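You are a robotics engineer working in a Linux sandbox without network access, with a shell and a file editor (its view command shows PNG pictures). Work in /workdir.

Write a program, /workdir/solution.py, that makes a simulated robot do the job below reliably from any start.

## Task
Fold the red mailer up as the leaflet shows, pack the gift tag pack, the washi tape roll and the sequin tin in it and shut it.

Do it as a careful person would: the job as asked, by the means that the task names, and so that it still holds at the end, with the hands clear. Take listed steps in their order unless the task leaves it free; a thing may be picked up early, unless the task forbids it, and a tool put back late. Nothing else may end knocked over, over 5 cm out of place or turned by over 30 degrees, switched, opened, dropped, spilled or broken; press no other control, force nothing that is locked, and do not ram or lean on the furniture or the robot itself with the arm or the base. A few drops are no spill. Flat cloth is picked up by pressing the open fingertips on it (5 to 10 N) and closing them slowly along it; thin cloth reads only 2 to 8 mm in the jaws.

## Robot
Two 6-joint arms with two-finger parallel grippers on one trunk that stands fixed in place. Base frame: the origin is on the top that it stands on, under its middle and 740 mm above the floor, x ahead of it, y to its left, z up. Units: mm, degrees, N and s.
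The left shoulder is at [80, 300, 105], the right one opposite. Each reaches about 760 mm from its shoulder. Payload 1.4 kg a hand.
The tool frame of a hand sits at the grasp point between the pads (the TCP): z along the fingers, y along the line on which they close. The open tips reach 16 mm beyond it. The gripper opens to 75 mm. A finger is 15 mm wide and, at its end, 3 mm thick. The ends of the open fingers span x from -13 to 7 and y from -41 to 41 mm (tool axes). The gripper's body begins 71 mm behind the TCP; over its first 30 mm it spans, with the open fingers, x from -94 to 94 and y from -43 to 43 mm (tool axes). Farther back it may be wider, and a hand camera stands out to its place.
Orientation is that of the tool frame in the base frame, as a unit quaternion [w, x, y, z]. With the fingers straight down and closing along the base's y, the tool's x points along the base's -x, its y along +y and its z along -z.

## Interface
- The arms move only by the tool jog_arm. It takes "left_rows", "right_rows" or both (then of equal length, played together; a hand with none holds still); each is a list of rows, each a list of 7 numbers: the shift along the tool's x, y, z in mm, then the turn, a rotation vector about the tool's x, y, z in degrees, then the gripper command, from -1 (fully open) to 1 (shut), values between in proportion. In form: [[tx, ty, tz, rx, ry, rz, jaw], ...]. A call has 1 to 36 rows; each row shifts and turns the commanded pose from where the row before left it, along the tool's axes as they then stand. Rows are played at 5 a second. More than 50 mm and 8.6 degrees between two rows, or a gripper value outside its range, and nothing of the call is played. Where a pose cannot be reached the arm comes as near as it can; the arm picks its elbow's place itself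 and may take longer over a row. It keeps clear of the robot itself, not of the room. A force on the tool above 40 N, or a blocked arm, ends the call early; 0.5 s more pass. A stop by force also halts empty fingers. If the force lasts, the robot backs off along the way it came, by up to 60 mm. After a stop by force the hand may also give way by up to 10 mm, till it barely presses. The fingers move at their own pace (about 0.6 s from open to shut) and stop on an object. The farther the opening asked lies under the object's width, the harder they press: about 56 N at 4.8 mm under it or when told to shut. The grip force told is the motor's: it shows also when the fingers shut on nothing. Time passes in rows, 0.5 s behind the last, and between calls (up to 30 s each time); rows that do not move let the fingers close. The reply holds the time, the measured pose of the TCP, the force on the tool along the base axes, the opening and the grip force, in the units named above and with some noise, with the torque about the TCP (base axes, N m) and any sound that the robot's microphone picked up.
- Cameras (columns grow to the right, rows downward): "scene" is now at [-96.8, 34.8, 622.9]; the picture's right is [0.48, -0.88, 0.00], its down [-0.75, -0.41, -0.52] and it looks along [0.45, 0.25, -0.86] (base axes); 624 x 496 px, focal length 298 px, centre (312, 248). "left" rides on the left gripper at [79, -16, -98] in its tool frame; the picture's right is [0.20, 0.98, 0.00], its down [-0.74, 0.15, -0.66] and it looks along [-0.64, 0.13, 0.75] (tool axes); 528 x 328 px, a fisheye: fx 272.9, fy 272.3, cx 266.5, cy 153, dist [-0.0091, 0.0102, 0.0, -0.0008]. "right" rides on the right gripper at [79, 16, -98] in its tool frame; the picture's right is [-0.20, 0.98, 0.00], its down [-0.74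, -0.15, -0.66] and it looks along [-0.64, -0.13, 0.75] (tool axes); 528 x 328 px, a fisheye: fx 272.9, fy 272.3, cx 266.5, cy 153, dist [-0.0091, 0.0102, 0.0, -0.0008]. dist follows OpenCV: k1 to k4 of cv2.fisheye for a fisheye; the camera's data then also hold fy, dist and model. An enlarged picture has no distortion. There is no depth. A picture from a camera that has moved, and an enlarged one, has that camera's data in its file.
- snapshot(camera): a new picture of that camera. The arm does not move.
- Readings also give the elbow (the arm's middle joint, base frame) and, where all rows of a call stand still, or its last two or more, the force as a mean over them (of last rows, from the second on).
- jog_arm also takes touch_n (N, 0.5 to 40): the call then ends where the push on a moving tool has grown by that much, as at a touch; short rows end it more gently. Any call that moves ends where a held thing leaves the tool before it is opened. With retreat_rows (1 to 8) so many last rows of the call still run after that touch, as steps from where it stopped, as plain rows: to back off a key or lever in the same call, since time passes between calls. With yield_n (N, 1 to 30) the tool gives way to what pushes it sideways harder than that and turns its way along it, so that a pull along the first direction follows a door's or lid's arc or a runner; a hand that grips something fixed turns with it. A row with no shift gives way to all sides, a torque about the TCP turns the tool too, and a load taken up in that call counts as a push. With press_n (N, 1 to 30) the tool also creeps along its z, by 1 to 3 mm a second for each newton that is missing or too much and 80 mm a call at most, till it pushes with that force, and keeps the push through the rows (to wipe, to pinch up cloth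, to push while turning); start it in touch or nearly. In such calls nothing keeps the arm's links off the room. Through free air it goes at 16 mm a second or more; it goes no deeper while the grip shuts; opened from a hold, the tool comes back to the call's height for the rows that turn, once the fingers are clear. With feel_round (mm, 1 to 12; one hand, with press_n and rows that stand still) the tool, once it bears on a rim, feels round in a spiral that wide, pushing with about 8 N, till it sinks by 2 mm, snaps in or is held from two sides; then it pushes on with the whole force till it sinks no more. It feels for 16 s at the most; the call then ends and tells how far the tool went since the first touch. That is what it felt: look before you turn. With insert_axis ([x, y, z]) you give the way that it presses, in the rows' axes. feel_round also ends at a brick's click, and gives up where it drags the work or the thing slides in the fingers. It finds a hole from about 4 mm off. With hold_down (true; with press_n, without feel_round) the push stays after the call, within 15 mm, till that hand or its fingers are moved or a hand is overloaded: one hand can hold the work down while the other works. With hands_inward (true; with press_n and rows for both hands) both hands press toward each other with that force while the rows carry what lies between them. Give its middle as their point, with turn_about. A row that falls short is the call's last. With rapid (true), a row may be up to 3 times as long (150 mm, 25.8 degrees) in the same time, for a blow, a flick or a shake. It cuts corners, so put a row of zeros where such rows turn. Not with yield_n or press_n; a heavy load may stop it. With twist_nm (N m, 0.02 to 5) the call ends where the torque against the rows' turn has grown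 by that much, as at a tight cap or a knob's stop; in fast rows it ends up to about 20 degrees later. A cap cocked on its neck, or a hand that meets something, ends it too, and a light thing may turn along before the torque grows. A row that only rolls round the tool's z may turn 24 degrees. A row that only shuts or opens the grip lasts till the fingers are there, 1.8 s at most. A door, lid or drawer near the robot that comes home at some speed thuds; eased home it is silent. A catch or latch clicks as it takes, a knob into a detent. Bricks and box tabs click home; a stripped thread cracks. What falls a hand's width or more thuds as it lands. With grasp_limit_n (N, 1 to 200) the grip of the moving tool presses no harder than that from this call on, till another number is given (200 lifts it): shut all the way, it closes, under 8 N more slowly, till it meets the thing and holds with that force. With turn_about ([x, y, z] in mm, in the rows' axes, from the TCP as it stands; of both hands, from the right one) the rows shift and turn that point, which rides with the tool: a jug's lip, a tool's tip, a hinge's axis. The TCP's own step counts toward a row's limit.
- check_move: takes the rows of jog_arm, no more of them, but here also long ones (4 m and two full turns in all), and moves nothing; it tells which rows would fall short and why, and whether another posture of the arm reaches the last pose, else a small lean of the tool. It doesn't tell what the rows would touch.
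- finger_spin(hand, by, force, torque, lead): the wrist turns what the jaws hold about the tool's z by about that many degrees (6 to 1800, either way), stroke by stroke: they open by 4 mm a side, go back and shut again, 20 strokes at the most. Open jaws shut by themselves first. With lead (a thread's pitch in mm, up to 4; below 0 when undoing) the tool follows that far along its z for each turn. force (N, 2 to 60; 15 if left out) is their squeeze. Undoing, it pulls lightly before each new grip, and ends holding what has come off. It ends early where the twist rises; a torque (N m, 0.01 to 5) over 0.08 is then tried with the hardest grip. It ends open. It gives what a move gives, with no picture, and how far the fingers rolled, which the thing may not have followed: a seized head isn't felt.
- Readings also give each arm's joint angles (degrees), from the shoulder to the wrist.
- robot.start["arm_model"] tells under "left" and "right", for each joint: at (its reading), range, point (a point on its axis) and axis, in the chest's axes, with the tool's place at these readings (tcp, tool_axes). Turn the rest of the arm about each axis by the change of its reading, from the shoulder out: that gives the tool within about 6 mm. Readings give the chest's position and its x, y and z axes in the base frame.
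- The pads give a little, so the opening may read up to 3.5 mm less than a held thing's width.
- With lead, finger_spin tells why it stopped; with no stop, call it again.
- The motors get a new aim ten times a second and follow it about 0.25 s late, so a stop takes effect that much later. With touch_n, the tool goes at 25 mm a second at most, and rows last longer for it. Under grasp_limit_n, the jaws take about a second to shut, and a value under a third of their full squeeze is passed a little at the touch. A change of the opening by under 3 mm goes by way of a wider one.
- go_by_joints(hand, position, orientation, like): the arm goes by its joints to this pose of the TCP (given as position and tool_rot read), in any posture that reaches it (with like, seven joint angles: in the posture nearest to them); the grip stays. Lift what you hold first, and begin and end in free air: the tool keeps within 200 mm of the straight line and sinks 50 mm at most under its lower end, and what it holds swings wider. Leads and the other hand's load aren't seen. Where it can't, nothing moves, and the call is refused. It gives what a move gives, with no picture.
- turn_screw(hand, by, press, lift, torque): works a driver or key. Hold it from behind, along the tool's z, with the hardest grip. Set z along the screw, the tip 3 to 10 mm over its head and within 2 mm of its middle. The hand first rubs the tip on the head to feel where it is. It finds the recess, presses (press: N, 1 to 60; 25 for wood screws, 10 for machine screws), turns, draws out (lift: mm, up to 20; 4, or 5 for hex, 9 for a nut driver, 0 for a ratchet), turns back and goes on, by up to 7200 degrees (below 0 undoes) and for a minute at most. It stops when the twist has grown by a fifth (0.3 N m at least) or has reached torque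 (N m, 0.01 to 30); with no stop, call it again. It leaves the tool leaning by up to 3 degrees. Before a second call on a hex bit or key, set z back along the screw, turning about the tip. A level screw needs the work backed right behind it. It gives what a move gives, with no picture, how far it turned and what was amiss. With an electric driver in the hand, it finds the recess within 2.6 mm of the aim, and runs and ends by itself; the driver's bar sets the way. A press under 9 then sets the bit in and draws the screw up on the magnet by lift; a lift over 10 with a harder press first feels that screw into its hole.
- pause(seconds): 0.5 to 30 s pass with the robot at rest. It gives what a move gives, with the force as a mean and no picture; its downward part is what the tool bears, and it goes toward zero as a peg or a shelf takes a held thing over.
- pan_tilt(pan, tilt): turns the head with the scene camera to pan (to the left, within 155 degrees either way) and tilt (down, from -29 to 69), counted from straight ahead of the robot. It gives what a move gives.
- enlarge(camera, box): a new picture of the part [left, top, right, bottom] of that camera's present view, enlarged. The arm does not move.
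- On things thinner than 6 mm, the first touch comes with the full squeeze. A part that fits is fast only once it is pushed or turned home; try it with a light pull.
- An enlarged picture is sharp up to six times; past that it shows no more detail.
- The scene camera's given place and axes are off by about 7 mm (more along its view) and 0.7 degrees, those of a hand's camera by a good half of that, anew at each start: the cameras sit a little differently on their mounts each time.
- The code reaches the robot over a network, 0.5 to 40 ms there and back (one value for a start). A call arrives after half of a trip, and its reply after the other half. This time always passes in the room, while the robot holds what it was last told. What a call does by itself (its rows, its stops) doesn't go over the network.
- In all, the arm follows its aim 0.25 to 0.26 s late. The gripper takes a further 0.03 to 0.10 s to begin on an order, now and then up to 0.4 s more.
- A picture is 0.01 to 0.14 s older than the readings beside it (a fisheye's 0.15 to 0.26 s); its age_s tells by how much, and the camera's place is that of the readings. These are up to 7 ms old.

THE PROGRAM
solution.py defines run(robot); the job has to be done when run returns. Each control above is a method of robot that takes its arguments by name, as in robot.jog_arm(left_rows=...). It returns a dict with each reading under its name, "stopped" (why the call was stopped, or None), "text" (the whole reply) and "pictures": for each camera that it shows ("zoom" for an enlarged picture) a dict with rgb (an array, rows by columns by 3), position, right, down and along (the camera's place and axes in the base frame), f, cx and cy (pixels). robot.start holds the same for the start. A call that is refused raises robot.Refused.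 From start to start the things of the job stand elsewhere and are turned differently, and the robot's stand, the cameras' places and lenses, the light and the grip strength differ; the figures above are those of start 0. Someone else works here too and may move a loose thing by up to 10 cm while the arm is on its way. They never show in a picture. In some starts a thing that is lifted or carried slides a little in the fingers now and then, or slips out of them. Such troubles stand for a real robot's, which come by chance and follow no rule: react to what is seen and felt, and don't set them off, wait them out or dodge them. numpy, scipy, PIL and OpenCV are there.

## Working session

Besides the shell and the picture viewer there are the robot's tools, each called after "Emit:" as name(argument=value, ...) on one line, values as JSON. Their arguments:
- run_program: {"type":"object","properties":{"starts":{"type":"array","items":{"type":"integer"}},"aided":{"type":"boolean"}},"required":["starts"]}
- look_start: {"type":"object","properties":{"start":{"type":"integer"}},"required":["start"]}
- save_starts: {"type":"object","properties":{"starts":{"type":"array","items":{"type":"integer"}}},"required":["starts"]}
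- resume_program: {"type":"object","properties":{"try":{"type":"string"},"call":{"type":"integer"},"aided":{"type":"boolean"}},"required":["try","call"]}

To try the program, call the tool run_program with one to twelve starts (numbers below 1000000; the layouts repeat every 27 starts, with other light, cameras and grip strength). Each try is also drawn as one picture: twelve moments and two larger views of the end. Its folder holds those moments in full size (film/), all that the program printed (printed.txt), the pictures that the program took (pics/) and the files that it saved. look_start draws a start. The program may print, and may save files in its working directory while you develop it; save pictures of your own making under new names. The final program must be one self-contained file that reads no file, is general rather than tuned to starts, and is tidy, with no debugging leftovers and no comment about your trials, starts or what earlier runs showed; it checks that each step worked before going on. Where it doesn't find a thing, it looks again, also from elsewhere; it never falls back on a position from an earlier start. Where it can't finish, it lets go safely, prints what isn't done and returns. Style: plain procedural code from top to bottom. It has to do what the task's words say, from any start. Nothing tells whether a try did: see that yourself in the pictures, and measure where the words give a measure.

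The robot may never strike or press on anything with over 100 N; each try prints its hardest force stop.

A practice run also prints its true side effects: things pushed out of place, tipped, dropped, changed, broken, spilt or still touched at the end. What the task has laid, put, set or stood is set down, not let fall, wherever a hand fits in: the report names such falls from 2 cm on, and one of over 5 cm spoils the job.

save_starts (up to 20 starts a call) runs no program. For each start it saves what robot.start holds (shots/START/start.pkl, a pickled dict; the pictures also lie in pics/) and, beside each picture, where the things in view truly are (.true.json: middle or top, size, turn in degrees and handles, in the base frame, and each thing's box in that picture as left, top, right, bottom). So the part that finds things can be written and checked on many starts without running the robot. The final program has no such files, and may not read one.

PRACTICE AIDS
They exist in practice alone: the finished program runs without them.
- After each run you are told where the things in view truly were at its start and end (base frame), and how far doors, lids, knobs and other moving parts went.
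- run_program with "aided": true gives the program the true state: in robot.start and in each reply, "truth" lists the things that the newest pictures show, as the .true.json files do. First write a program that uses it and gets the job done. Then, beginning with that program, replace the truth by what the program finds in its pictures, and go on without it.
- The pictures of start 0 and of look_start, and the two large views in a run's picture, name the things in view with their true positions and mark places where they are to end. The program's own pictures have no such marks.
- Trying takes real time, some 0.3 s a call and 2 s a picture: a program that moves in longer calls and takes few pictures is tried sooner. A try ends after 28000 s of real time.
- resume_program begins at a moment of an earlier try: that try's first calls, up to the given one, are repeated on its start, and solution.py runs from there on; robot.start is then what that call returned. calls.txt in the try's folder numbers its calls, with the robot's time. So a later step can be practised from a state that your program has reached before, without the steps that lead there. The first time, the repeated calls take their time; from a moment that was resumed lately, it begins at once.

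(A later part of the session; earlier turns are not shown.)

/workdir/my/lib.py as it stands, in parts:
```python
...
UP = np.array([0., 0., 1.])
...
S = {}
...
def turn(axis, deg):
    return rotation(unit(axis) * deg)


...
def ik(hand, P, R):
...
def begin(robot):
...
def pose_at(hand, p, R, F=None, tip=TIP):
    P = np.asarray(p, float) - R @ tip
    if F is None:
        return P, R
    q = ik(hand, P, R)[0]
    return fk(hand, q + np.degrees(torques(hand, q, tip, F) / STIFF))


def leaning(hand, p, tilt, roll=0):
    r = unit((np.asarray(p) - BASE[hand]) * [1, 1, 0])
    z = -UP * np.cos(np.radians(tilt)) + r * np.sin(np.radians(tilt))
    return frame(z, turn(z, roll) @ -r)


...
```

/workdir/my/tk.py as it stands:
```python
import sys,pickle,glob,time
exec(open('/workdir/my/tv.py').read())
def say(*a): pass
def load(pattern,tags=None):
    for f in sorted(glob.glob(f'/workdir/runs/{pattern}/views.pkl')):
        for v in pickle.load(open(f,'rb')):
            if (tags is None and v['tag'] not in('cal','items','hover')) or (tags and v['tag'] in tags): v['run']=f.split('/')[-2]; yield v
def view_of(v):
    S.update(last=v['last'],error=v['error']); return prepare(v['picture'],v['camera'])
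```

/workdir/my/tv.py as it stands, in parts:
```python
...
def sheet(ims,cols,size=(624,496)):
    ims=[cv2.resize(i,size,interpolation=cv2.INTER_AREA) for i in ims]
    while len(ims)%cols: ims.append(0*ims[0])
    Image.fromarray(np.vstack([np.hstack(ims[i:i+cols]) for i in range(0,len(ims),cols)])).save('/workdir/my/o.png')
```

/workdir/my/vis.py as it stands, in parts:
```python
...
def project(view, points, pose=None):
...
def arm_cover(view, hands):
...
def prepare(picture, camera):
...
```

```bash
cd /workdir; python3 - <<'E'
import json,glob
for s in range(27):
    d={}
    for f in glob.glob(f'shots/{s}/**/*.true.json',recursive=True):
        j=json.load(open(f))
        L=j if isinstance(j,list) else j.get('things',j)
        for t in L:
            d[t['name']]=t
    def c(n):
        t=d.get(n)
        if not t: return '-'
        p=t.get('centre') or t.get('top')
        return '(%.0f,%.0f,%.0f)'%(p[0],p[1],t.get('yaw',0))
    if s==0: print([k for k in d if 'mailer ' not in k])
    print(s,*[c(n) for n in d if 'mailer ' not in n and 0], c('red mailer'),'|',c('gift tag pack'),c('washi tape roll'),c('sequin tin'),'|',*[n[:7]+c(n) for n in d if 'mailer' not in n and n not in ('gift tag pack','washi tape roll','sequin tin')])
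E
```

```text
['red mailer', 'gift tag pack', 'washi tape roll', 'sequin tin', 'small kit board']
0 (210,154,111) | (198,640,37) (248,565,34) (299,491,34) | small k(248,565,34)
1 (278,143,99) | (236,537,-76) (147,520,-79) (59,502,-79) |
2 (231,154,89) | (265,661,-44) (199,600,-47) (133,538,-47) |
3 (182,140,92) | (15,564,92) (105,562,89) (195,560,89) |
4 (290,143,64) | (172,461,-135) (112,528,-138) (52,595,-138) |
5 (252,156,66) | (185,480,-161) (161,567,-164) (137,654,-164) |
6 (210,149,104) | (-16,666,34) (30,589,31) (76,512,31) |
7 (127,131,-86) | (245,-294,92) (335,-295,89) (425,-296,89) | small k(335,-295,89)
8 (148,90,-77) | (390,-248,-66) (306,-280,-69) (222,-312,-69) | small k(306,-280,-69)
9 (240,153,60) | (138,610,-33) (85,537,-36) (32,464,-36) |
10 (248,168,57) | (176,598,60) (252,550,57) (328,501,57) | small k(252,550,57)
11 (241,203,123) | (106,645,-24) (65,565,-27) (24,485,-27) |
12 (140,-163,-30) | (418,-184,35) (465,-260,32) (513,-337,32) | small k(465,-260,32)
13 (238,126,123) | (3,486,107) (91,508,104) (178,530,104) |
14 (245,110,120) | (182,619,5) (186,529,2) (189,439,2) | small k(186,529,2)
15 (305,146,103) | (156,425,172) (174,513,169) (191,602,169) |
16 (312,201,103) | (-1,624,86) (88,612,83) (178,601,83) |
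17 (291,175,115) | (59,684,35) (106,608,32) (154,532,32) |
18 (223,161,72) | (165,505,151) (213,582,148) (260,658,148) | small k(213,582,148)
19 (276,162,63) | (25,689,39) (78,616,36) (130,543,36) |
20 (348,259,93) | (171,591,-84) (81,587,-87) (-9,582,-87) |
21 (237,156,100) | (182,481,160) (217,564,157) (252,647,157) |
22 (305,182,116) | (425,554,-115) (345,596,-118) (265,638,-118) | small k(345,596,-118)
23 (293,93,53) | (212,393,168) (235,480,165) (258,567,165) | small k(235,480,165)
24 (267,164,66) | (141,684,-7) (125,596,-10) (109,507,-10) |
25 (260,184,114) | (113,477,167) (137,564,164) (162,651,164) |
26 (212,82,102) | (173,612,-42) (109,549,-45) (45,486,-45) |
```

```bash
cd /workdir; cat my/tv.py; ls shots/0 shots/0/pics; python3 - <<'E'
import json,glob,cv2,numpy as np
ims=[]
for s in range(31):
    for f in sorted(glob.glob(f'shots/{s}/**/*.true.json',recursive=True)):
        j=json.load(open(f)); L=j if isinstance(j,list) else j.get('things',j)
        im=cv2.imread(f.replace('.true.json','.png'))
        for t in L:
            if t['name'] in('gift tag pack','washi tape roll','sequin tin') and 'scene' in f:
                if len(ims)==0: print(t)
                b=t.get('box') or t.get('bbox')
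                cx,cy=(b[0]+b[2])//2,(b[1]+b[3])//2
                c=cv2.getRectSubPix(im,(48,48),(cx,cy)); c=cv2.resize(c,None,fx=2.5,fy=2.5,interpolation=cv2.INTER_CUBIC)
                cv2.putText(c,f'{s}{t["name"][0]}',(2,12),0,0.45,(0,255,255),1)
                ims.append(c)
print(len(ims))
while len(ims)%12: ims.append(ims[0]*0)
cv2.imwrite('my/o.png',np.vstack([np.hstack(ims[i:i+12]) for i in range(0,len(ims),12)]))
E
```

```text
import sys,json,glob,time
exec(open('/workdir/my/lib.py').read()); exec(open('/workdir/my/vis.py').read())
from PIL import Image
class Rb: pass
def overlay(view,box,k=1):
    im=view['rgb'].copy(); im[view['hidden']]=im[view['hidden']]//2+np.array([0,0,100],'u1')
    im=cv2.resize(im,None,fx=k,fy=k)
    _,_,uv,_=visible_rim(view,box)
    for p in uv: cv2.circle(im,tuple(int((v+.5)*k*4) for v in p),4,(0,255,0),-1,shift=2)
    return im
def sheet(ims,cols,size=(624,496)):
    ims=[cv2.resize(i,size,interpolation=cv2.INTER_AREA) for i in ims]
    while len(ims)%cols: ims.append(0*ims[0])
    Image.fromarray(np.vstack([np.hstack(ims[i:i+cols]) for i in range(0,len(ims),cols)])).save('/workdir/my/o.png')
shots/0:
pics
start.pkl

shots/0/pics:
000_left.json
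000_left.png
000_left.true.json
000_right.json
000_right.png
000_right.true.json
000_scene.json
000_scene.png
000_scene.true.json
{'name': 'gift tag pack', 'centre': [198.0, 640.0, 14.0], 'size': [80.0, 50.0, 16.0], 'yaw': 37.0, 'tilt': 0, 'foot_top_z': [6.0, 22.0], 'box': [160, 173, 184, 201]}Traceback (most recent call last):
  File "<stdin>", line 11, in <module>
TypeError: 'NoneType' object is not subscriptable
```

View /workdir/my/o.png

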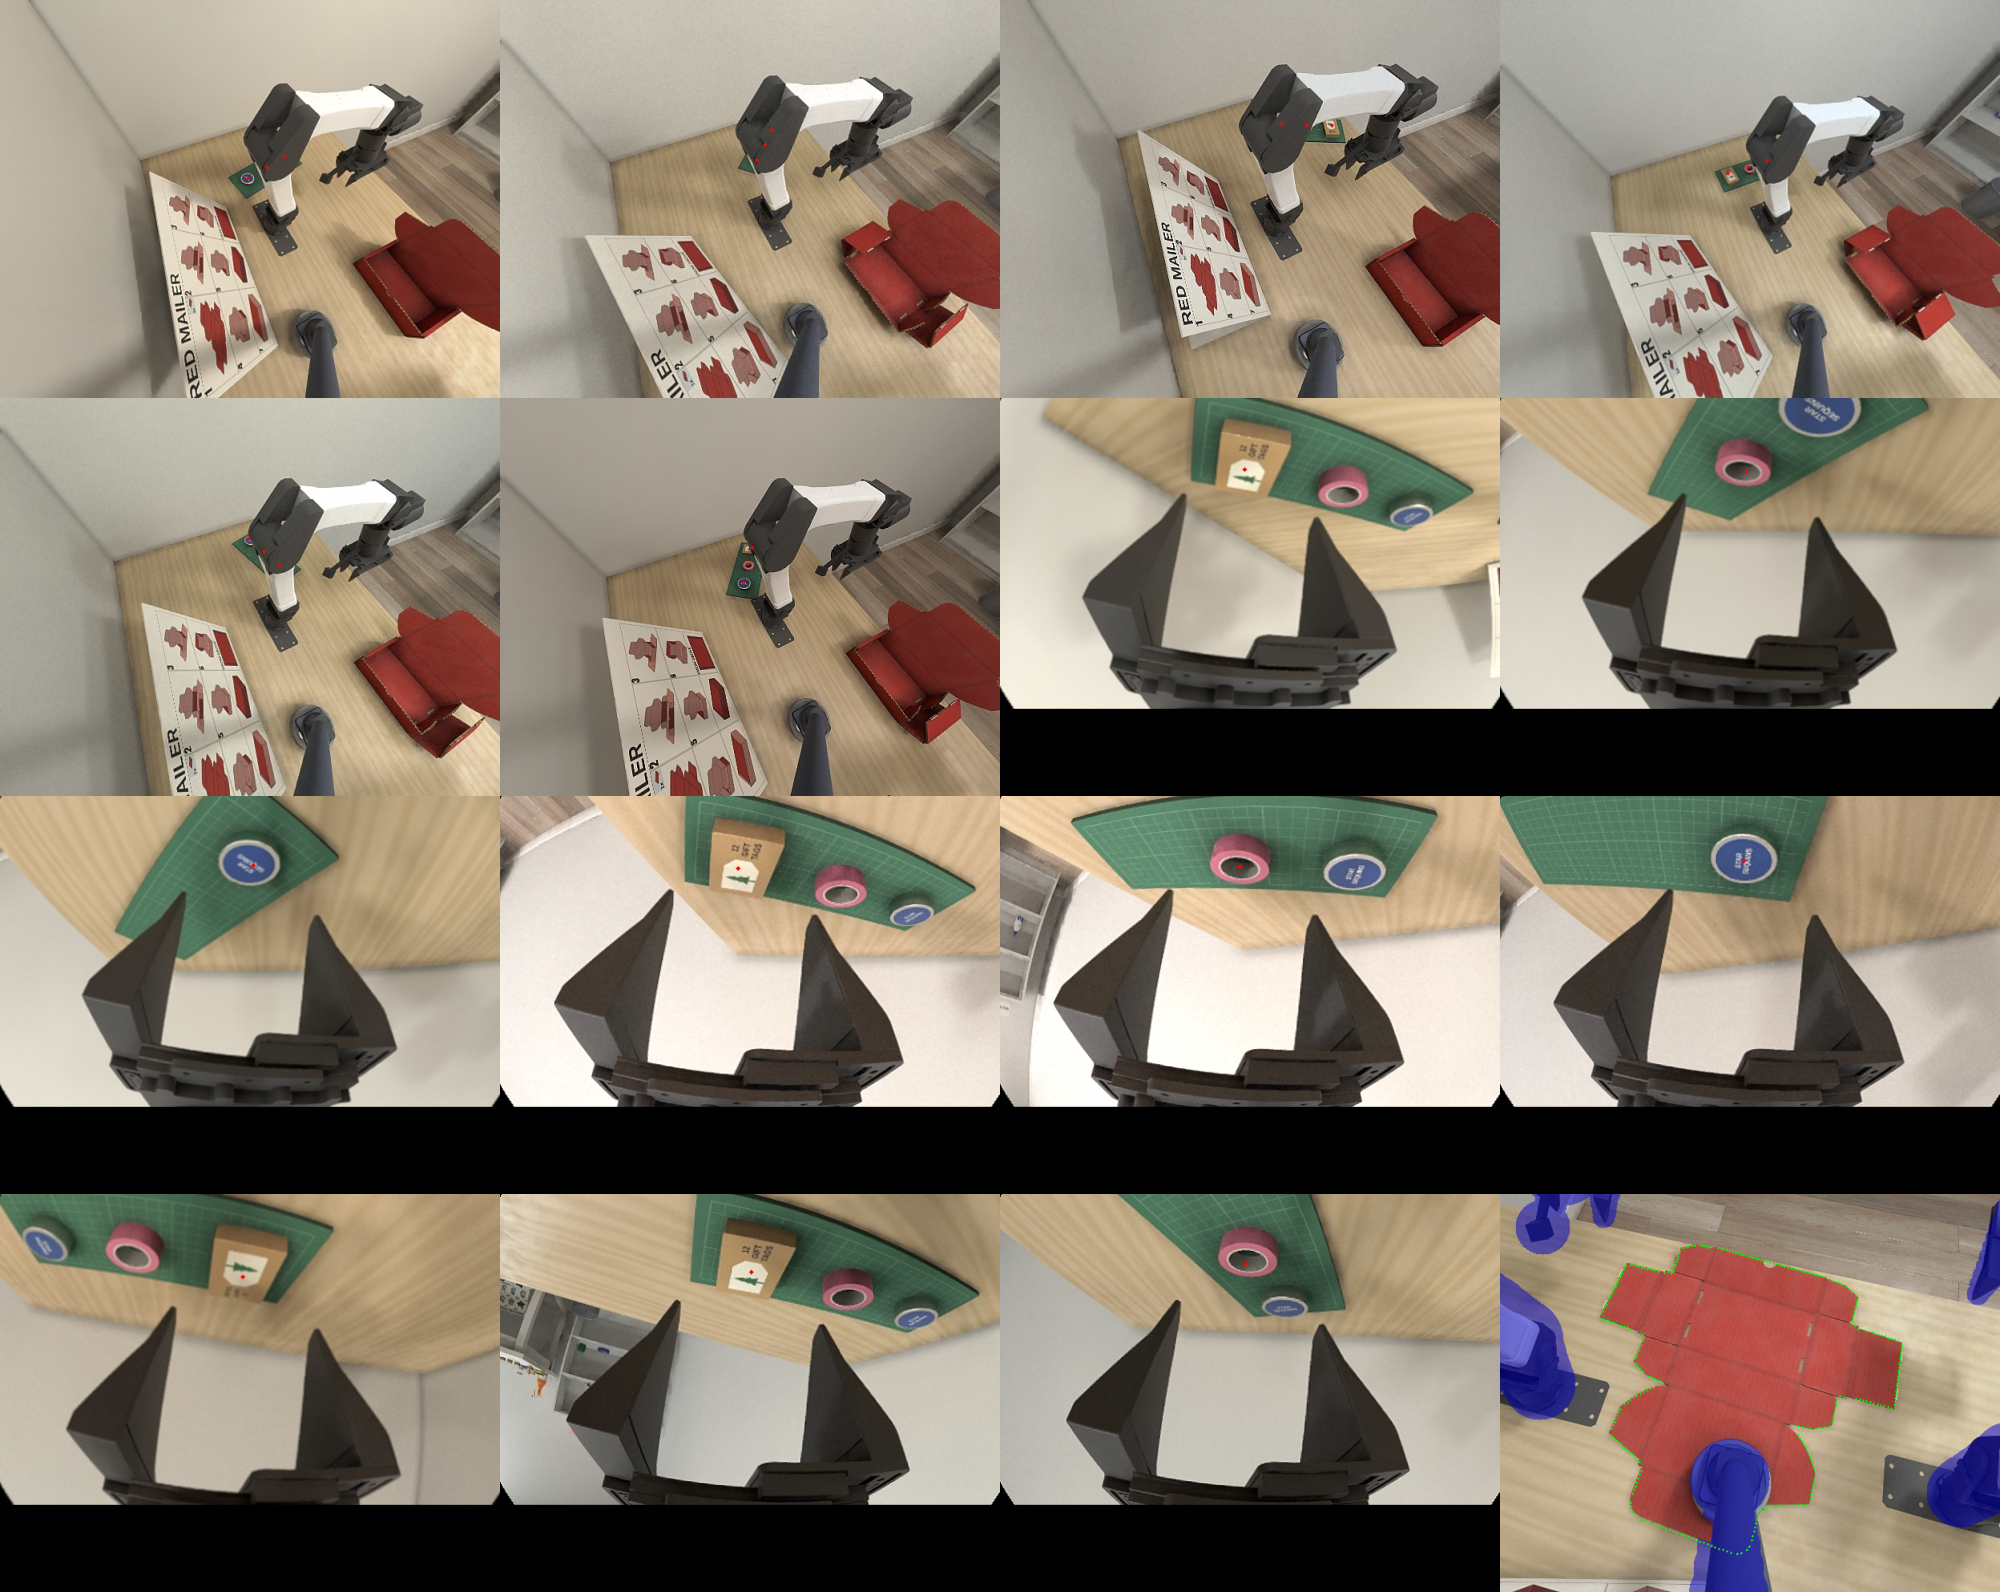

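```bash
cd /workdir; python3 - <<'E'
import json,glob,cv2,numpy as np
ims=[]
for s in range(31):
    for f in sorted(glob.glob(f'shots/{s}/**/*.true.json',recursive=True)):
        j=json.load(open(f)); L=j if isinstance(j,list) else j.get('things',j)
        im=cv2.imread(f.replace('.true.json','.png'))
        for t in L:
            if t['name'] in('gift tag pack','washi tape roll','sequin tin') and 'scene' in f:
                b=t.get('box')
                if not b: continue
                cx,cy=(b[0]+b[2])//2,(b[1]+b[3])//2
                c=cv2.getRectSubPix(im,(48,48),(cx,cy)); c=cv2.resize(c,None,fx=2.5,fy=2.5,interpolation=cv2.INTER_CUBIC)
                cv2.putText(c,f'{s}{t["name"][0]}',(2,12),0,0.45,(0,255,255),1)
                ims.append(c)
print(len(ims))
while len(ims)%12: ims.append(ims[0]*0)
cv2.imwrite('my/o.png',np.vstack([np.hstack(ims[i:i+12]) for i in range(0,len(ims),12)]))
E
```

```text
87
```

View /workdir/my/o.png

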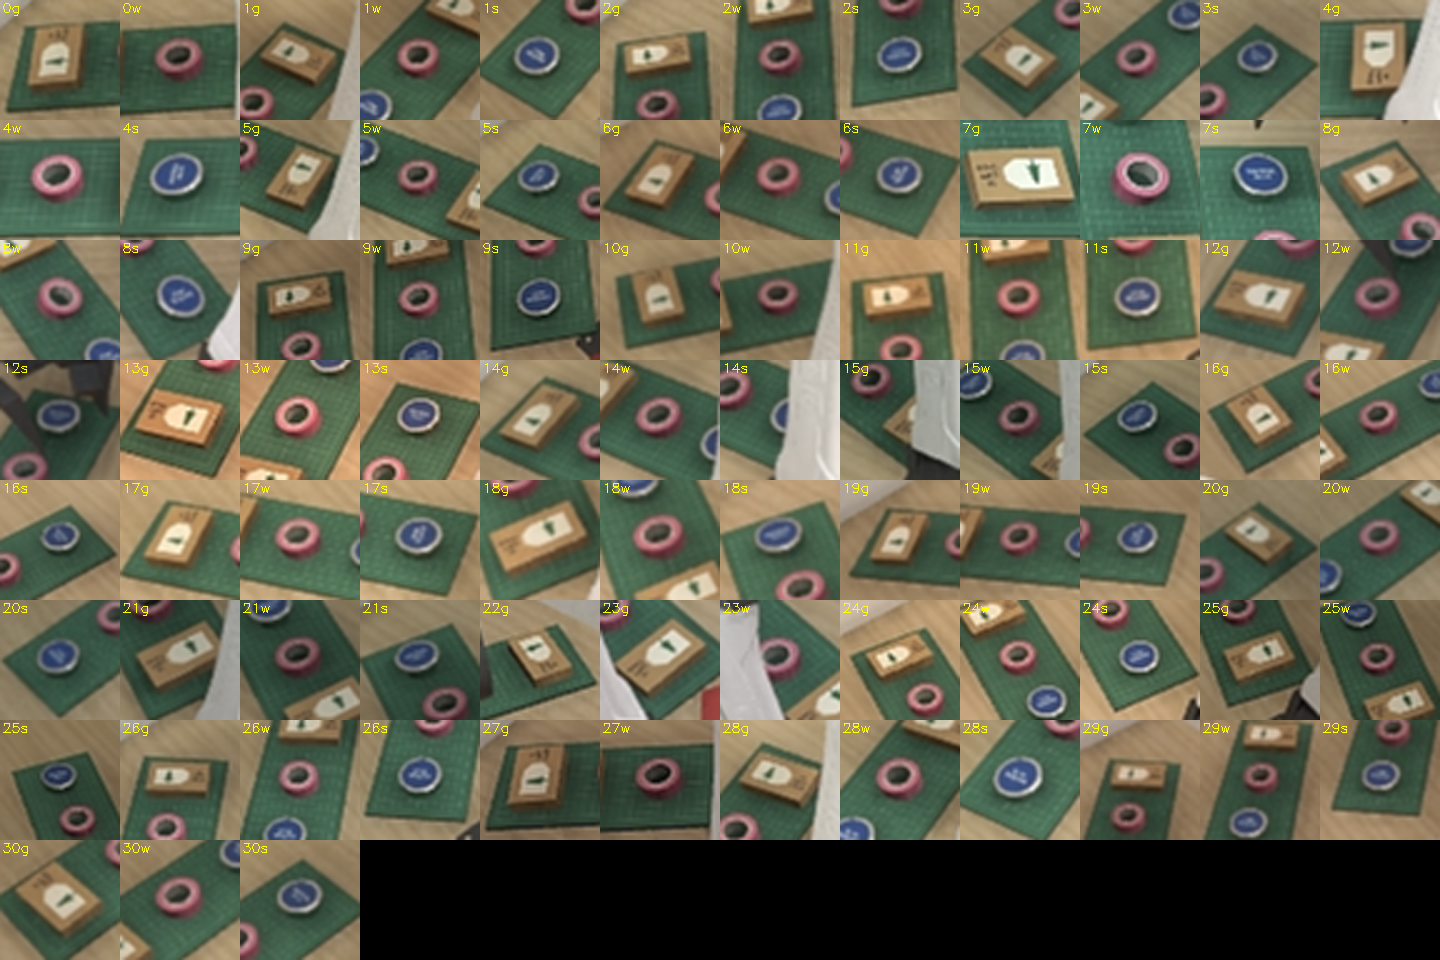

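```bash
cd /workdir; cat > my/it1.py <<'E'
exec(open('/workdir/my/tk.py').read())
ims=[]
for v in load('06[89]*',['hover']):
    w=view_of(v); p,yaw=v['items'][v['name']]
    g=(np.arange(240)-119.5)*0.5
    X,Y=np.meshgrid(g,-g); P=np.stack([X,Y,0*X],-1).reshape(-1,3)@turn(UP,yaw).T+[p[0],p[1],22]
    uv=project(w,P).reshape(240,240,2).astype('f4')
    im=cv2.remap(w['rgb'],uv,None,cv2.INTER_CUBIC)
    for k in range(0,240,20): im[k,:4]=im[:4,k]=255
    cv2.circle(im,(120,120),2,(255,0,0),-1)
    ims.append((v['name'],im))
ims.sort(key=lambda a:a[0])
sheet([i for n,i in ims],6,(300,300))
E
python3 my/it1.py
```

```text
Traceback (most recent call last):
  File "/workdir/my/it1.py", line 4, in <module>
    w=view_of(v); p,yaw=v['items'][v['name']]
                                   ~^^^^^^^^
KeyError: 'name'
```

View /workdir/my/o.png

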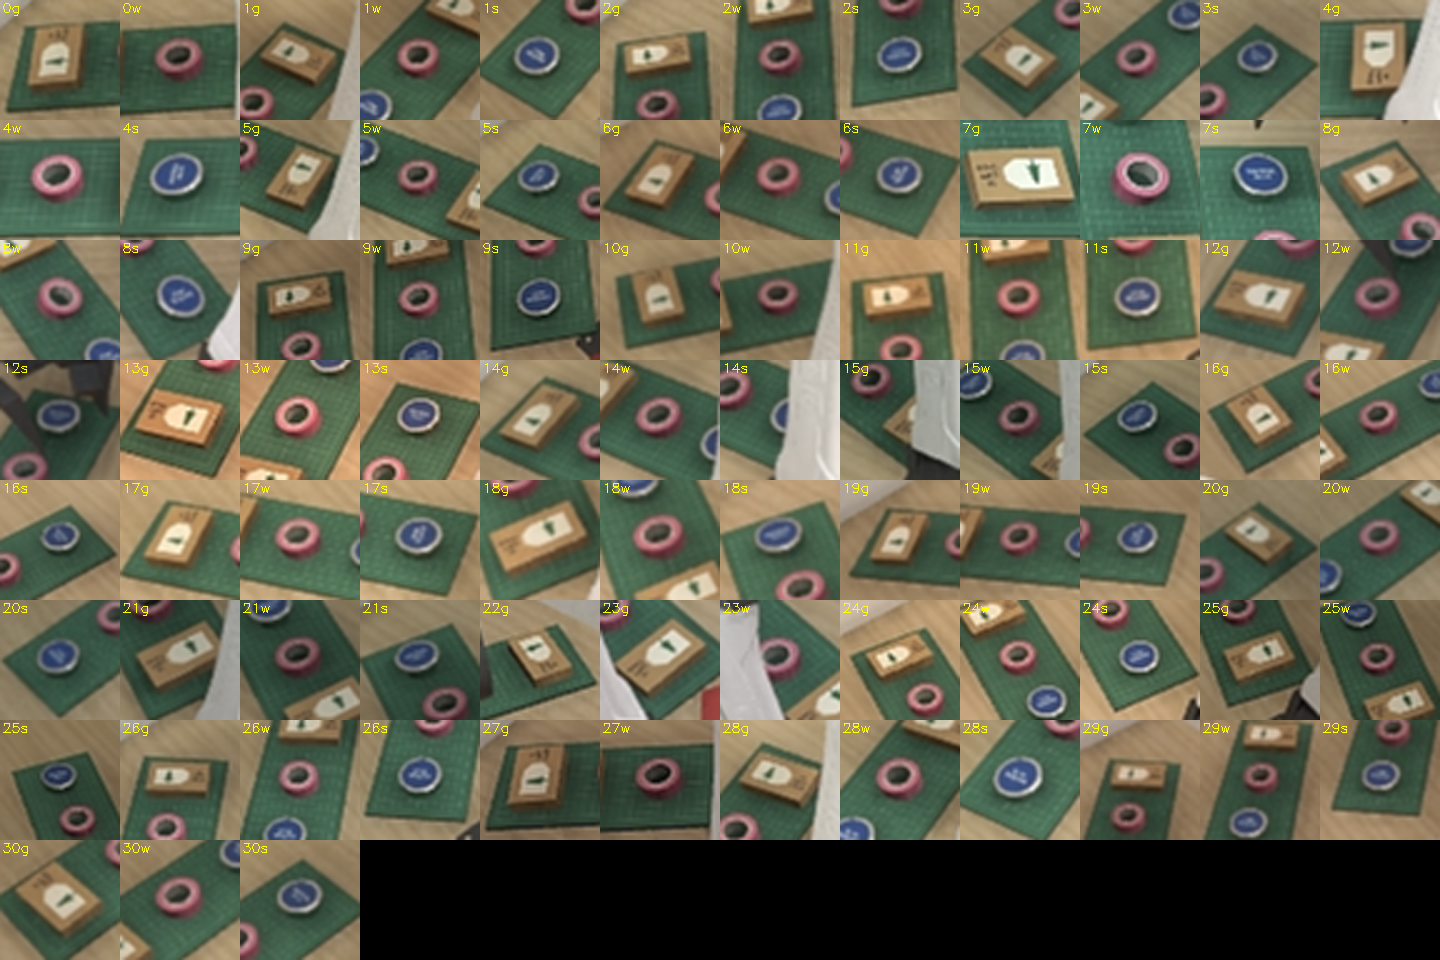

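```bash
cd /workdir; sed -i "s/^for v in load('06\[89\]\*',\['hover'\]):/for v in load('06[89]*',['hover']):\n    v.setdefault('name',['gift tag pack','washi tape roll','sequin tin'][len(ims)%3])/" my/it1.py; python3 my/it1.py && echo ok
```

```text
ok
```

View /workdir/my/o.png

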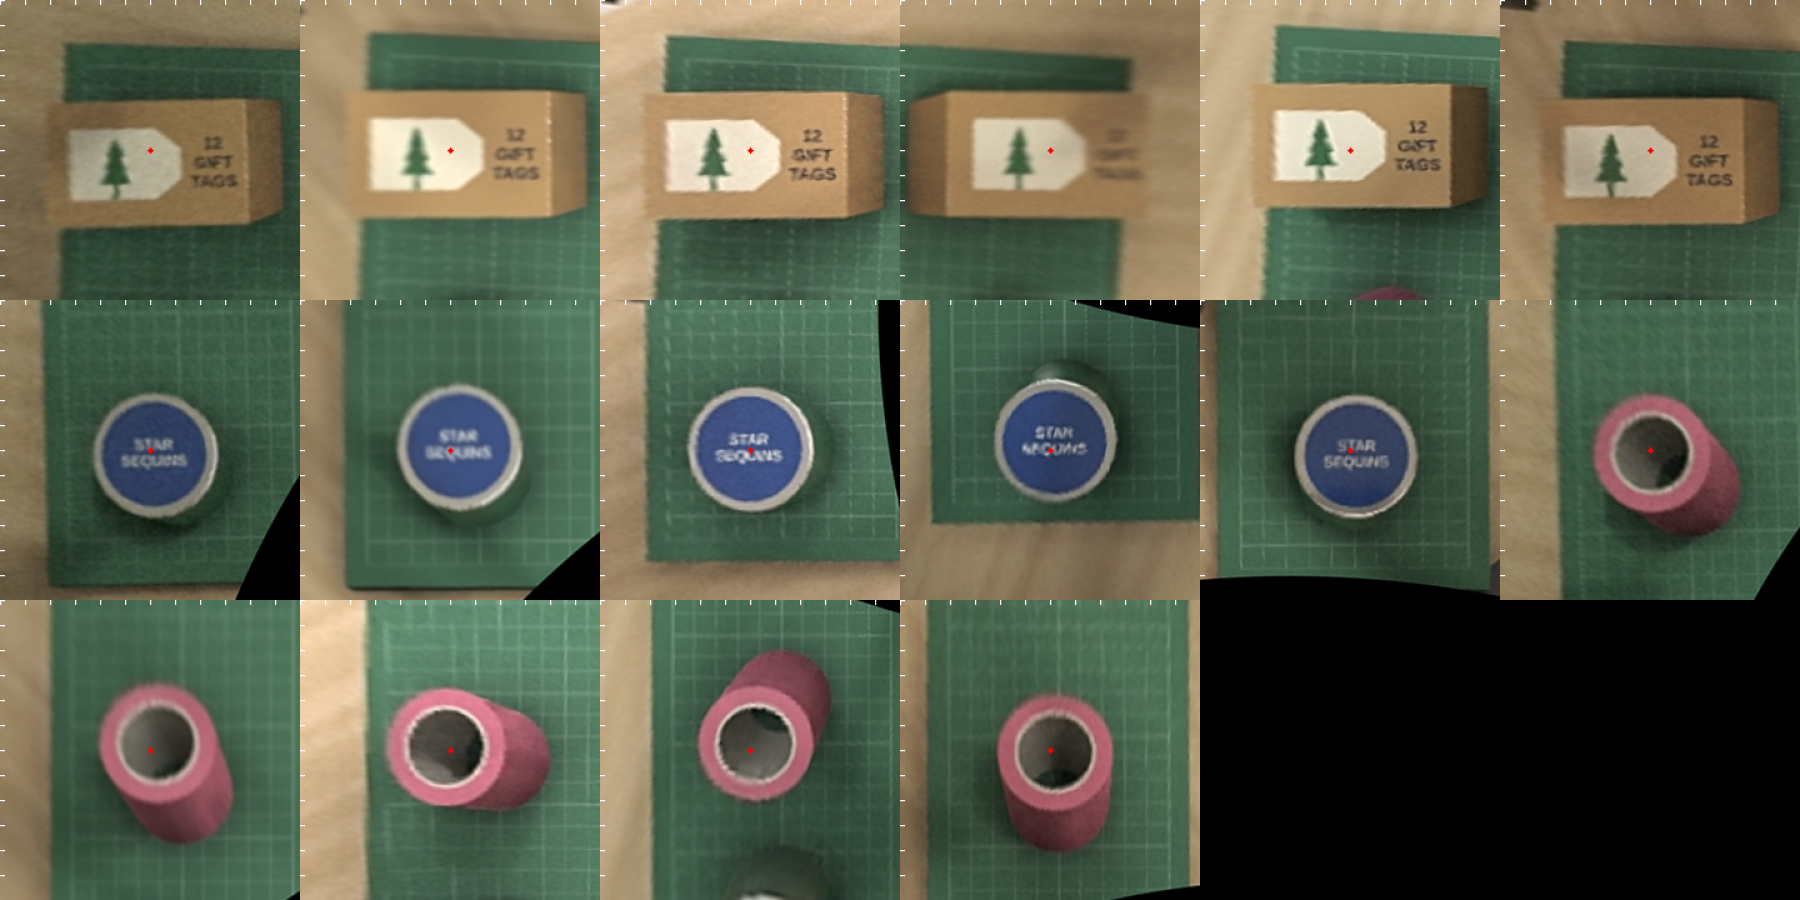

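```bash
cd /workdir; cat >> my/vis.py <<'E'


def top_face(name, yaw, cell):
    grid = np.arange(-48 // cell, 48 // cell + 1) * cell
    x, y, _ = np.moveaxis(np.dstack([*np.meshgrid(grid, grid), np.zeros((len(grid),) * 2)]) @ turn(UP, yaw), 2, 0)
    r = np.hypot(x, y)
    layers = {'gift tag pack': [((abs(x) < 39) & (abs(y) < 24), (190, 145, 95)), ((abs(x - 26) < 8) & (abs(y + 3) < 10), (155, 118, 82)),
                                ((x > -32) & (x < 13.5) & (abs(y) < 14) & (abs(y) < 22 - 1.3 * x + 0.1), (235, 230, 210)),
                                ((y > -9) & (abs(x + 14) < 3.6 - 0.32 * y), (85, 120, 70))],
              'washi tape roll': [(r < 22.5, (205, 105, 125)), (r < 16.5, (190, 165, 160)), (r < 14.5, (75, 75, 65))],
              'sequin tin': [(r < 24.5, (175, 172, 165)), (r < 21, (60, 85, 160)), (r < 10, (95, 115, 170))]}[name]
    face = np.zeros((*r.shape, 3), 'f4')
    for region, colour in layers:
        face[region] = colour
    return face, layers[0][0].astype('f4')


def tints(rgb):
    r, g, b = np.moveaxis(np.log(rgb.astype('f4') + 12), 2, 0)
    return np.dstack([(r + g + b) / 3, 1.5 * (r - g), 1.5 * (b - g)])


def match_item(view, name, low, high, cell, yaws, top):
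    X, Y = np.meshgrid(*(np.arange(a - 48, b + 49, cell) for a, b in zip(low, high)))
    uv = project(view, np.stack([X, Y, 0 * X + top], -1).reshape(-1, 3)).reshape(*X.shape, 2).astype('f4')
    image = tints(cv2.remap(view['rgb'], uv, None, cv2.INTER_LINEAR))
    channels, energy = cv2.split(image), (image ** 2).sum(2)
    results = []
    for yaw in yaws:
        face, mask = top_face(name, yaw, cell)
        face, weight = tints(face), mask / mask.sum()
        usual = np.tensordot(weight, face, 2)
        pattern = (face - usual) * weight[..., None]
        contrast = (pattern * (face - usual)).sum()
        mean = np.dstack([cv2.matchTemplate(c, weight, cv2.TM_CCORR) for c in channels])
        spread = np.maximum(cv2.matchTemplate(energy, weight, cv2.TM_CCORR) - (mean ** 2).sum(2), 0.3 * contrast)
        score = cv2.matchTemplate(image, pattern, cv2.TM_CCORR) / np.sqrt(spread * contrast) - 0.4 * ((mean - usual)[..., 1:] ** 2).sum(2)
        _, best, _, (i, j) = cv2.minMaxLoc(score)
        results.append((best, low[0] + i * cell, low[1] + j * cell, yaw))
    return max(results)


def locate_item(view, name, low, high, top=22):
    oblong = name == 'gift tag pack'
    score, x, y, yaw = match_item(view, name, low, high, 3, range(0, 360 if oblong else 1, 12), top)
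    score, x, y, yaw = match_item(view, name, (x - 6, y - 6), (x + 6, y + 6), 1, yaw + np.arange(-8, 9, 2) * oblong, top)
    return score, np.array([x, y, top - 13.]), yaw if oblong else None
E
cat > my/it2.py <<'E'
exec(open('/workdir/my/tk.py').read())
N=['gift tag pack','washi tape roll','sequin tin']
t0=time.time(); k=0
for v in load('06[89]*',['hover']):
    v.setdefault('name',N[k%3]); k+=1
    w=view_of(v); out=''
    for n in N:
        p,yaw=v['items'][n]; c=v['items'][v['name']][0][:2]
        s,q,a=locate_item(w,n,c-120,c+120)
        out+=f' | {"*" if n==v["name"] else " "}{s:.2f} {np.round(q[:2]-p[:2])} {"" if a is None else round((a-yaw+180)%360-180)}'
    print(v['run'],out)
print(time.time()-t0)
for s in range(31):
    st=pickle.load(open(f'shots/{s}/start.pkl','rb'))
    class R: start=st
    begin(R); w=prepare(st['pictures']['scene'],'scene'); T={t['name']:t for t in (lambda j:j if isinstance(j,list) else j['things'])(json.load(open(f'shots/{s}/pics/000_scene.true.json')))}
    out=''
    for n in N:
        sc,q,a=locate_item(w,n,(-120,-750),(600,750))
        out+=f' | {sc:.2f} '+(f'{np.round(q[:2]-T[n]["centre"][:2])} {"" if a is None else round((a-T[n]["yaw"]+180)%360-180)}' if n in T else 'unseen')
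    print(s,out)
print(time.time()-t0)
E
python3 my/it2.py
```

```text
068_start1  | *0.88 [-5. -1.] 2 |  0.91 [-5. -2.]  |  0.02 [171. -80.] 
068_start1  |  0.24 [ -2. 564.] 131 | *0.85 [-1. -1.]  |  0.62 [-1. -2.] 
068_start1  |  0.22 [-324.  496.] -153 |  0.17 [-200.  102.]  | *0.83 [-1. -2.] 
069_start2  | *0.90 [-1. -1.] 0 |  0.85 [-2. -3.]  |  0.02 [242. 114.] 
069_start2  |  0.22 [ 31. 659.] 173 | *0.87 [ 4. -1.]  |  0.19 [ 4. -1.] 
069_start2  |  0.22 [-50. 596.] 147 |  0.17 [-229.  665.]  | *0.83 [ 4. -2.] 
069_start22  | *0.89 [-1.  2.] 1 |  0.90 [-2.  2.]  |  0.02 [  87. -170.] 
069_start22  |  0.22 [183. 539.] -92 | *0.87 [2. 1.]  |  0.79 [1. 1.] 
069_start22  |  0.21 [-66. 710.] 176 |  0.24 [-38. 690.]  | *0.85 [0. 0.] 
069_start3  | *0.88 [2. 1.] -2 |  0.90 [ 2. -1.]  |  0.03 [-158.  -98.] 
069_start5  | *0.87 [-1. -2.] -1 |  0.86 [ 0. -3.]  |  0.02 [ -54. -202.] 
069_start5  |  0.22 [-14. 659.] 176 | *0.87 [-1. -3.]  |  0.76 [-1. -5.] 
069_start5  |  0.27 [-63. 736.] 176 |  0.24 [-134.  714.]  | *0.82 [-1. -4.] 
069_start9  | *0.90 [-4. -3.] -1 |  0.87 [-5. -3.]  |  0.02 [174.  40.] 
069_start9  |  0.23 [-89. 546.] 178 | *0.86 [ 1. -2.]  |  0.02 [-73.  15.] 
069_start9  |  0.24 [-148.  438.] 129 |  0.19 [-154.  480.]  | *0.79 [ 1. -4.] 
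4.974833250045776
0  | 0.85 [16.  3.] -1 | 0.72 [16.  2.]  | 0.09 [-395. -531.] 
1  | 0.84 [1. 1.] 2 | 0.70 [-1.  0.]  | 0.73 [-3. -1.] 
2  | 0.83 [12. 28.] 0 | 0.67 [ 8. 26.]  | 0.75 [ 6. 25.] 
3  | 0.83 [-15.  -5.] 0 | 0.70 [-15.  -7.]  | 0.65 [-15.  -6.] 
4  | 0.82 [-1. -3.] -1 | 0.77 [ 1. -3.]  | 0.74 [ 1. -3.] 
5  | 0.84 [ 8. -1.] -1 | 0.68 [10. -1.]  | 0.69 [10.  0.] 
6  | 0.82 [12. -7.] 0 | 0.72 [ 9. -7.]  | 0.64 [ 7. -6.] 
7  | 0.84 [-1.  2.] 0 | 0.78 [-1.  0.]  | 0.77 [-1. -1.] 
8  | 0.81 [-5. -3.] -2 | 0.72 [-5.  0.]  | 0.72 [-4.  1.] 
9  | 0.80 [ 4. 11.] -1 | 0.69 [2. 9.]  | 0.75 [3. 8.] 
10  | 0.83 [-8.  4.] 0 | 0.64 [-10.   2.]  | 0.06 [-422. -541.] 
11  | 0.83 [13.  9.] 0 | 0.73 [10.  6.]  | 0.67 [8. 4.] 
12  | 0.84 [14. -4.] -1 | 0.77 [14. -7.]  | 0.66 [ 14. -10.] 
13  | 0.82 [  2. -13.] 1 | 0.71 [  1. -15.]  | 0.59 [ -1. -15.] 
14  | 0.84 [ 1. 14.] 1 | 0.75 [-1. 12.]  | 0.08 [-302. -475.] 
15  | 0.38 [-247. -395.] -172 | 0.69 [11.  6.]  | 0.67 [12.  6.] 
16  | 0.85 [11.  7.] 0 | 0.69 [13.  8.]  | 0.66 [14.  9.] 
17  | 0.82 [  1. -18.] -1 | 0.74 [  0. -17.]  | 0.64 [  0. -15.] 
18  | 0.86 [ 1. 11.] 1 | 0.78 [ 3. 12.]  | 0.73 [ 5. 15.] 
19  | 0.79 [  5. -26.] -1 | 0.66 [  2. -25.]  | 0.61 [  3. -21.] 
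20  | 0.75 [-17. -22.] 2 | 0.66 [-13. -23.]  | 0.63 [ -9. -22.] 
21  | 0.85 [-11.   7.] 0 | 0.72 [-8.  8.]  | 0.73 [-7. 10.] 
22  | 0.83 [5. 5.] 1 | 0.31 [127. -27.]  | 0.07 [-335. -662.] 
23  | 0.86 [-2. 13.] 2 | 0.68 [-1. 14.]  | 0.12 [-354. -587.] 
24  | 0.81 [-6. 26.] -1 | 0.67 [-7. 23.]  | 0.72 [-6. 22.] 
25  | 0.80 [ -9. -11.] 1 | 0.66 [ -9. -13.]  | 0.62 [-11. -15.] 
26  | 0.83 [-3.  2.] 0 | 0.70 [-4.  2.]  | 0.73 [-3.  2.] 
27  | 0.83 [-10.  -5.] -3 | 0.66 [-11.  -6.]  | 0.08 [-403. -534.] 
28  | 0.85 [ 0. -5.] -2 | 0.72 [ 0. -3.]  | 0.74 [ 0. -2.] 
29  | 0.75 [10. -2.] -2 | 0.57 [ 8. -2.]  | 0.66 [ 7. -1.] 
30  | 0.85 [-3. 12.] 0 | 0.74 [-1. 10.]  | 0.67 [ 0. 11.] 
58.84369206428528
```

```bash
cd /workdir; grep -h -E "^(gift|washi|sequin|down|gripped \[|low l|nudged|before)" runs/068_start1/lines.txt runs/069_start{2,22,5,9}/lines.txt | grep -v "^down [lr] .*B[3-7]" | cut -c1-110; cat my/packsearch.py; python3 my/tk1.py '07[46]*' 
```

```text
down [237.8 538.8  12.1] [-1.  -2.5  9.7]
gripped [238.2 538.5  12.6] 49.0 16.4
low l -21,-4,28 F -0,-0,1 w49 (277,-7,269) F90 B91
down l -21,-4,9 F -1,-1,6 w49 (277,-7,269) F90 B91
before l 23,-6,19 F 0,-0,0 w0 (278,-9,270) F90 B91
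nudged l -22,-4,15 F 3,1,-0 w0 (278,-9,270) F90 B91
gift tag pack [-50.  -2.  11.] 0
down [150.7 523.3  12.1] [-0.3 -0.7  4.5]
gripped [147.5 518.9  14.9] 0.0 0.1
low l 11,24,24 F -3,-1,-0 w0 (278,-9,270) F90 B91
down l 14,26,9 F 1,-1,3 w0 (278,-9,270) F90 B91
washi tape roll [-527.  -64.   14.] 0
down [ 61.2 502.5  10.4] [ 0.  -0.6  9.7]
gripped [ 61.  501.5  10.6] 48.5 17.2
low l 27,-27,23 F -1,-1,-1 w48 (279,-9,270) F90 B91
down l 30,-26,7 F 1,-0,5 w48 (279,-9,270) F90 B91
sequin tin [ 30. -32.  11.] 0
low l 24,271,46 F 0,1,-0 w0 (266,-68,2) F33 B26
down [266.1 660.1  13.1] [1.6 0.1 8.2]
gripped [265.7 660.4  13.4] 49.0 16.5
low l -21,-3,27 F 1,-1,0 w49 (279,-1,274) F53 B80 fe+82 be+85 o+40 t+43 i+41 fe-90 be-86 o-50 t-48 i-60
down l -22,-3,9 F -1,-2,8 w49 (279,-1,274) F53 B80 fe+82 be+85 o+40 t+43 i+41 fe-90 be-86 o-50 t-48 i-60
before l 19,-5,21 F 1,1,1 w0 (280,-4,274) F52 B80 fe+82 be+85 o+40 t+43 i+41 fe-90 be-86 o-46 t-48 i-60
nudged l -21,-4,16 F 2,-0,0 w0 (280,-3,274) F52 B80 fe+82 be+85 o+40 t+43 i+41 fe-90 be-86 o-46 t-48 i-60
gift tag pack [-48.3  -2.6  11. ] 0
down [202.6 605.9  12.4] [-1.9 -0.2  3.8]
gripped [201.5 603.9  13. ] 45.0 15.7
low l 13,26,25 F 1,0,0 w45 (280,-4,274) F52 B80 fe+82 be+85 o+40 t+43 i+41 fe-97 be-86 o-52 t-48 i-60
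down l 15,26,12 F -0,-2,6 w45 (280,-4,274) F52 B80 fe+82 be+85 o+40 t+43 i+41 fe-96 be-86 o-52 t-48 i-60
washi tape roll [13.4 20.1 11. ] 0
down [135.5 538.8  10. ] [-0.7 -1.2  9.5]
gripped [134.7 539.3  10.7] 48.3 16.0
low l 29,-26,27 F 1,-0,1 w48 (280,-4,274) F52 B80 fe+82 be+85 o+40 t+43 i+41 fe-96 be-86 o-51 t-49 i-60
down l 28,-26,7 F 1,-1,6 w48 (280,-4,274) F52 B80 fe+82 be+85 o+40 t+43 i+41 fe-96 be-86 o-51 t-49 i-60
sequin tin [ 29.  -30.1  11. ] 0
down [435.3 554.9  14. ] [ 2.2 -0.4  2.9]
gripped [432.5 553.4  15.9] 49.0 16.3
low l -22,-4,25 F -1,-1,0 w49 (280,-5,269) F90 B90
down l -20,-3,10 F -1,-1,8 w49 (280,-5,269) F90 B90
before l 23,-4,19 F -1,1,0 w0 (280,-5,269) F90 B90
nudged l -19,-2,15 F 1,2,-1 w0 (280,-5,269) F90 B90
gift tag pack [-47.  -4.  11.] 0
down [356.1 599.6  13.4] [-0.4 -0.5  4.1]
gripped [355.1 597.5  14.1] 45.1 16.3
low l 14,25,27 F -0,-1,-0 w45 (280,-5,269) F90 B90
down l 14,27,10 F -2,-2,6 w44 (280,-5,269) F90 B90
washi tape roll [12. 15. 11.] 0
down [272.2 636.2  12.2] [-1.2  0.6  6.5]
gripped [273.  635.6  12.4] 48.6 16.4
low l 29,-26,26 F 0,-1,-0 w49 (280,-5,269) F90 B90
down l 30,-27,12 F -1,-0,5 w49 (280,-5,269) F90 B90
sequin tin [ 30. -34.  11.] 0
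low l 14,273,44 F 2,3,-0 w0 (270,-80,-2) F35 B26
down [179.6 481.7  10.1] [-1.8 -0.5  5.8]
gripped [179.2 481.6  10.4] 48.8 18.5
low l -21,-3,27 F 0,-1,-1 w49 (270,-12,272) F83 B84 fe+90 be+84 o+40 t+41 i+36
down l -21,-4,8 F 1,-1,5 w49 (270,-13,272) F83 B84 fe+90 be+84 o+40 t+41 i+36
before l 17,-5,21 F -0,1,1 w0 (271,-17,272) F83 B84 fe+90 be+84 o+40 t+41 i+36
nudged l -23,-5,14 F 2,-1,1 w0 (271,-16,272) F83 B84 fe+90 be+84 o+40 t+41 i+36
gift tag pack [-50.1  -1.3  11. ] 0
down [155.4 572.3   9.8] [ 0.5 -1.7  6.4]
gripped [155.7 571.3  10.1] 44.6 19.3
low l 13,25,27 F -0,-1,0 w45 (271,-16,272) F83 B84 fe+90 be+84 o+40 t+41 i+36
down l 13,25,11 F -1,-1,6 w45 (271,-16,272) F83 B84 fe+90 be+84 o+40 t+41 i+36
washi tape roll [14.8 21.5 11. ] 0
down [131.2 658.4   8.8] [0.  0.2 5. ]
gripped [132.  658.4   9.3] 48.2 18.8
low l 28,-27,24 F -1,-1,0 w48 (271,-16,272) F83 B84 fe+90 be+84 o+40 t+41 i+36
down l 31,-26,7 F 0,-0,5 w48 (271,-16,272) F83 B84 fe+90 be+84 o+40 t+41 i+36
sequin tin [ 31.9 -31.1  11. ] 0
low l 17,272,45 F 1,2,-1 w0 (262,-66,1) F33 B26
down [137.3 610.6  11.6] [ 1.5 -0.8  7.9]
gripped [136.9 610.6  12.4] 48.8 17.0
low l -21,-3,27 F -0,0,1 w49 (271,-3,270) F84 B84 fe+97 be+81 o+40 t+36 i+58
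down l -20,-2,8 F 1,-0,5 w49 (271,-3,270) F84 B84 fe+97 be+81 o+40 t+36 i+58
before l 24,-3,21 F -0,-0,1 w0 (271,-3,270) F84 B84 fe+97 be+81 o+40 t+36 i+58
nudged l -21,-3,16 F 2,0,-0 w0 (271,-3,270) F84 B84 fe+97 be+81 o+40 t+36 i+58
gift tag pack [-47.   1.  11.] 0
down [ 83.3 542.   11.3] [-0.6 -1.4  6.8]
gripped [ 82.7 541.4  11.8] 45.2 17.4
low l 14,27,27 F -0,0,0 w45 (271,-3,270) F84 B84 fe+97 be+81 o+40 t+36 i+58
down l 14,27,10 F -0,-1,5 w45 (271,-3,270) F84 B84 fe+97 be+81 o+40 t+36 i+58
washi tape roll [14. 22. 11.] 0
down [ 31.8 466.4   8.5] [ 1.3 -0.2  9.5]
gripped [ 32.3 466.4   8.8] 48.5 16.0
low l 28,-28,26 F -1,-1,1 w48 (271,-3,270) F84 B84 fe+97 be+81 o+40 t+36 i+58
down l 30,-26,8 F -1,-2,4 w48 (271,-3,270) F84 B84 fe+97 be+81 o+40 t+36 i+58
sequin tin [ 30. -30.  11.] 0
import sys;sys.path.insert(0,'/workdir/my')
from geo import *
box=dict(x=280,y=0,yaw=270,front=90,back=90)
for s in (1,-1):
    box.update({('front ear',s):90,('back ear',s):90,('outer',s):90,('top',s):90,('inner',s):90})
pl=fold(box); B=turn(UP,270); C=np.array([280,0,0.])
names=['front','back','lid','tuck']+[(n,s) for n in('wing','inner','top','outer') for s in(1,-1)]
so=hand_solids('left',60); pts=np.vstack([fill(V,6) for V in so.values()])
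def pose(x,y,yaw,tilt):
    d=B@turn(UP,yaw)@[1,0,0]
    R=frame(lean(d,tilt),-d); return C+B@[x,y,6]-R@[0,0,12*0+15]+B@turn(UP,yaw)@[4*np.sin(np.radians(tilt)),0,0],R
def clear(x,y,yaw,tilt):
    P,R=pose(x,y,yaw,tilt); p=P+pts@R.T
    q,sl=ik('left',P,R)
    if sl<3: return -9
    return min(poly_dist(p,n,pl).min() for n in names)
for y in (24,16,8,0,-8,-16,-24):
    row=[]
    for x in (-48,-36,-24,0,24,36,48):
        c=max((clear(x,y,a,t),a,t) for a in (-45,-30,-15,0,15,30,45,60,75,90) for t in (0,10,20,30,38))
        row.append('%3.0f(%3d,%2d)'%c)
    print(y,' '.join(row))
packed 2 q 0.69..0.70 mis [0, 0]
    x 1..1 y 0..0 yaw 0..0 F -0..-0 B 0..1 L 0..1 T -1..0
bent 2 q 0.69..0.71 mis [0, 0]
    x -2..-0 y -0..0 yaw -0..0 F 0..2 B -1..0 L 2..2 T -1..0 w+ -0..1 w- 1..1
creased 2 q 0.59..0.61 mis [24, 23]
    x 0..1 y -0..-0 yaw -0..0 F -0..0 B -2..1 L 1..3 T -3..3 w+ 1..6 w- 13..15
held 2 q 0.65..0.68 mis [39, 12]
    x -0..1 y 0..0 yaw 0..1 F -0..0 B -2..-0 L 2..5 T -3..0
tucked 2 q 0.49..0.49 mis [0, 0]
    x 0..1 y -0..-0 yaw 0..0 F -5..0 B 1..4 L -4..1 T 1..4
folded 2 q 0.70..0.76 mis [263, 257]
    x -0..1 y -0..-0 yaw -1..0 F -0..1 B -2..-1 L 3..3 T -0..0
backed 2 q 0.66..0.83 mis [121, 152]
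    x -1..0 y -0..1 yaw -0..0 F 1..2 B -1..0 L -1..3 T -1..1
end 2 q 0.56..0.67 mis [260, 68]
    x -1..-0 y -1..1 yaw -0..-0 F -0..2 B 0..1 L -9..0 T 1..10
0.305161252617836
6
```

```bash
cd /workdir; cat > my/it3.py <<'E'
exec(open('/workdir/my/tk.py').read())
v=next(load('069_start22',['items'])); w=view_of(v); ims=[]
for p,tilt in [((200,110,140),10),((170,60,130),10),((150,60,150),20),((190,20,130),25),((120,80,130),10),((230,130,100),15)]:
    P,R=pose_at('left',np.array(p,float),leaning('left',np.array(p,float),tilt)); x,y,z,q=Rot.from_matrix(R).as_quat()
    S['last']={**v['last'],'left_position':P,'left_tool_rot':[q,x,y,z]}
    im=w['rgb'].copy(); c=arm_cover(w,['left']); im[c]=im[c]//2+np.array([0,0,100],'u1')
    for s in range(27):
        for t in (lambda j:j if isinstance(j,list) else j['things'])(json.load(open(f'shots/{s}/pics/000_scene.true.json'))):
            if t['name'] in('gift tag pack','washi tape roll','sequin tin'):
                cv2.circle(im,tuple(int(a) for a in np.clip(project(w,np.array(t['centre'])),-999,999)[0]),3,(255,0,0),-1)
    print(p,ik('left',P,R)); ims.append(im)
sheet(ims,3)
E
python3 my/it3.py
```

```text
(200, 110, 140) (array([-5.36156482e+01, -7.85754395e+00,  1.04243951e+02,  7.36135928e+01,
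       -3.94953770e-16,  6.27032022e-15]), np.float64(14.386407179691034))
(170, 60, 130) (array([-6.53764352e+01, -2.03603908e+00,  1.01235060e+02,  7.08009795e+01,
        8.67100198e-16, -6.47366742e-15]), np.float64(17.19902046343823))
(150, 60, 150) (array([-6.94439548e+01, -1.29610051e+01,  1.07057116e+02,  6.59038894e+01,
        4.92887651e-17,  1.27318971e-16]), np.float64(22.096110644767933))
(190, 20, 130) (array([-6.50952312e+01, -6.98516136e+00,  1.07901365e+02,  5.40837959e+01,
       -1.46846250e-15,  2.92610310e-15]), np.float64(33.91620406218215))
(120, 80, 130) (array([-7.47448813e+01, -9.82066671e+00,  1.08175483e+02,  7.16451834e+01,
        2.77554166e-17, -1.59033730e-15]), np.float64(16.354816640359246))
(230, 130, 100) (array([-4.50000000e+01, -1.23070388e+01,  1.17249169e+02,  6.00578696e+01,
       -1.73596587e-15,  3.36322086e-15]), np.float64(27.942130382977325))
```

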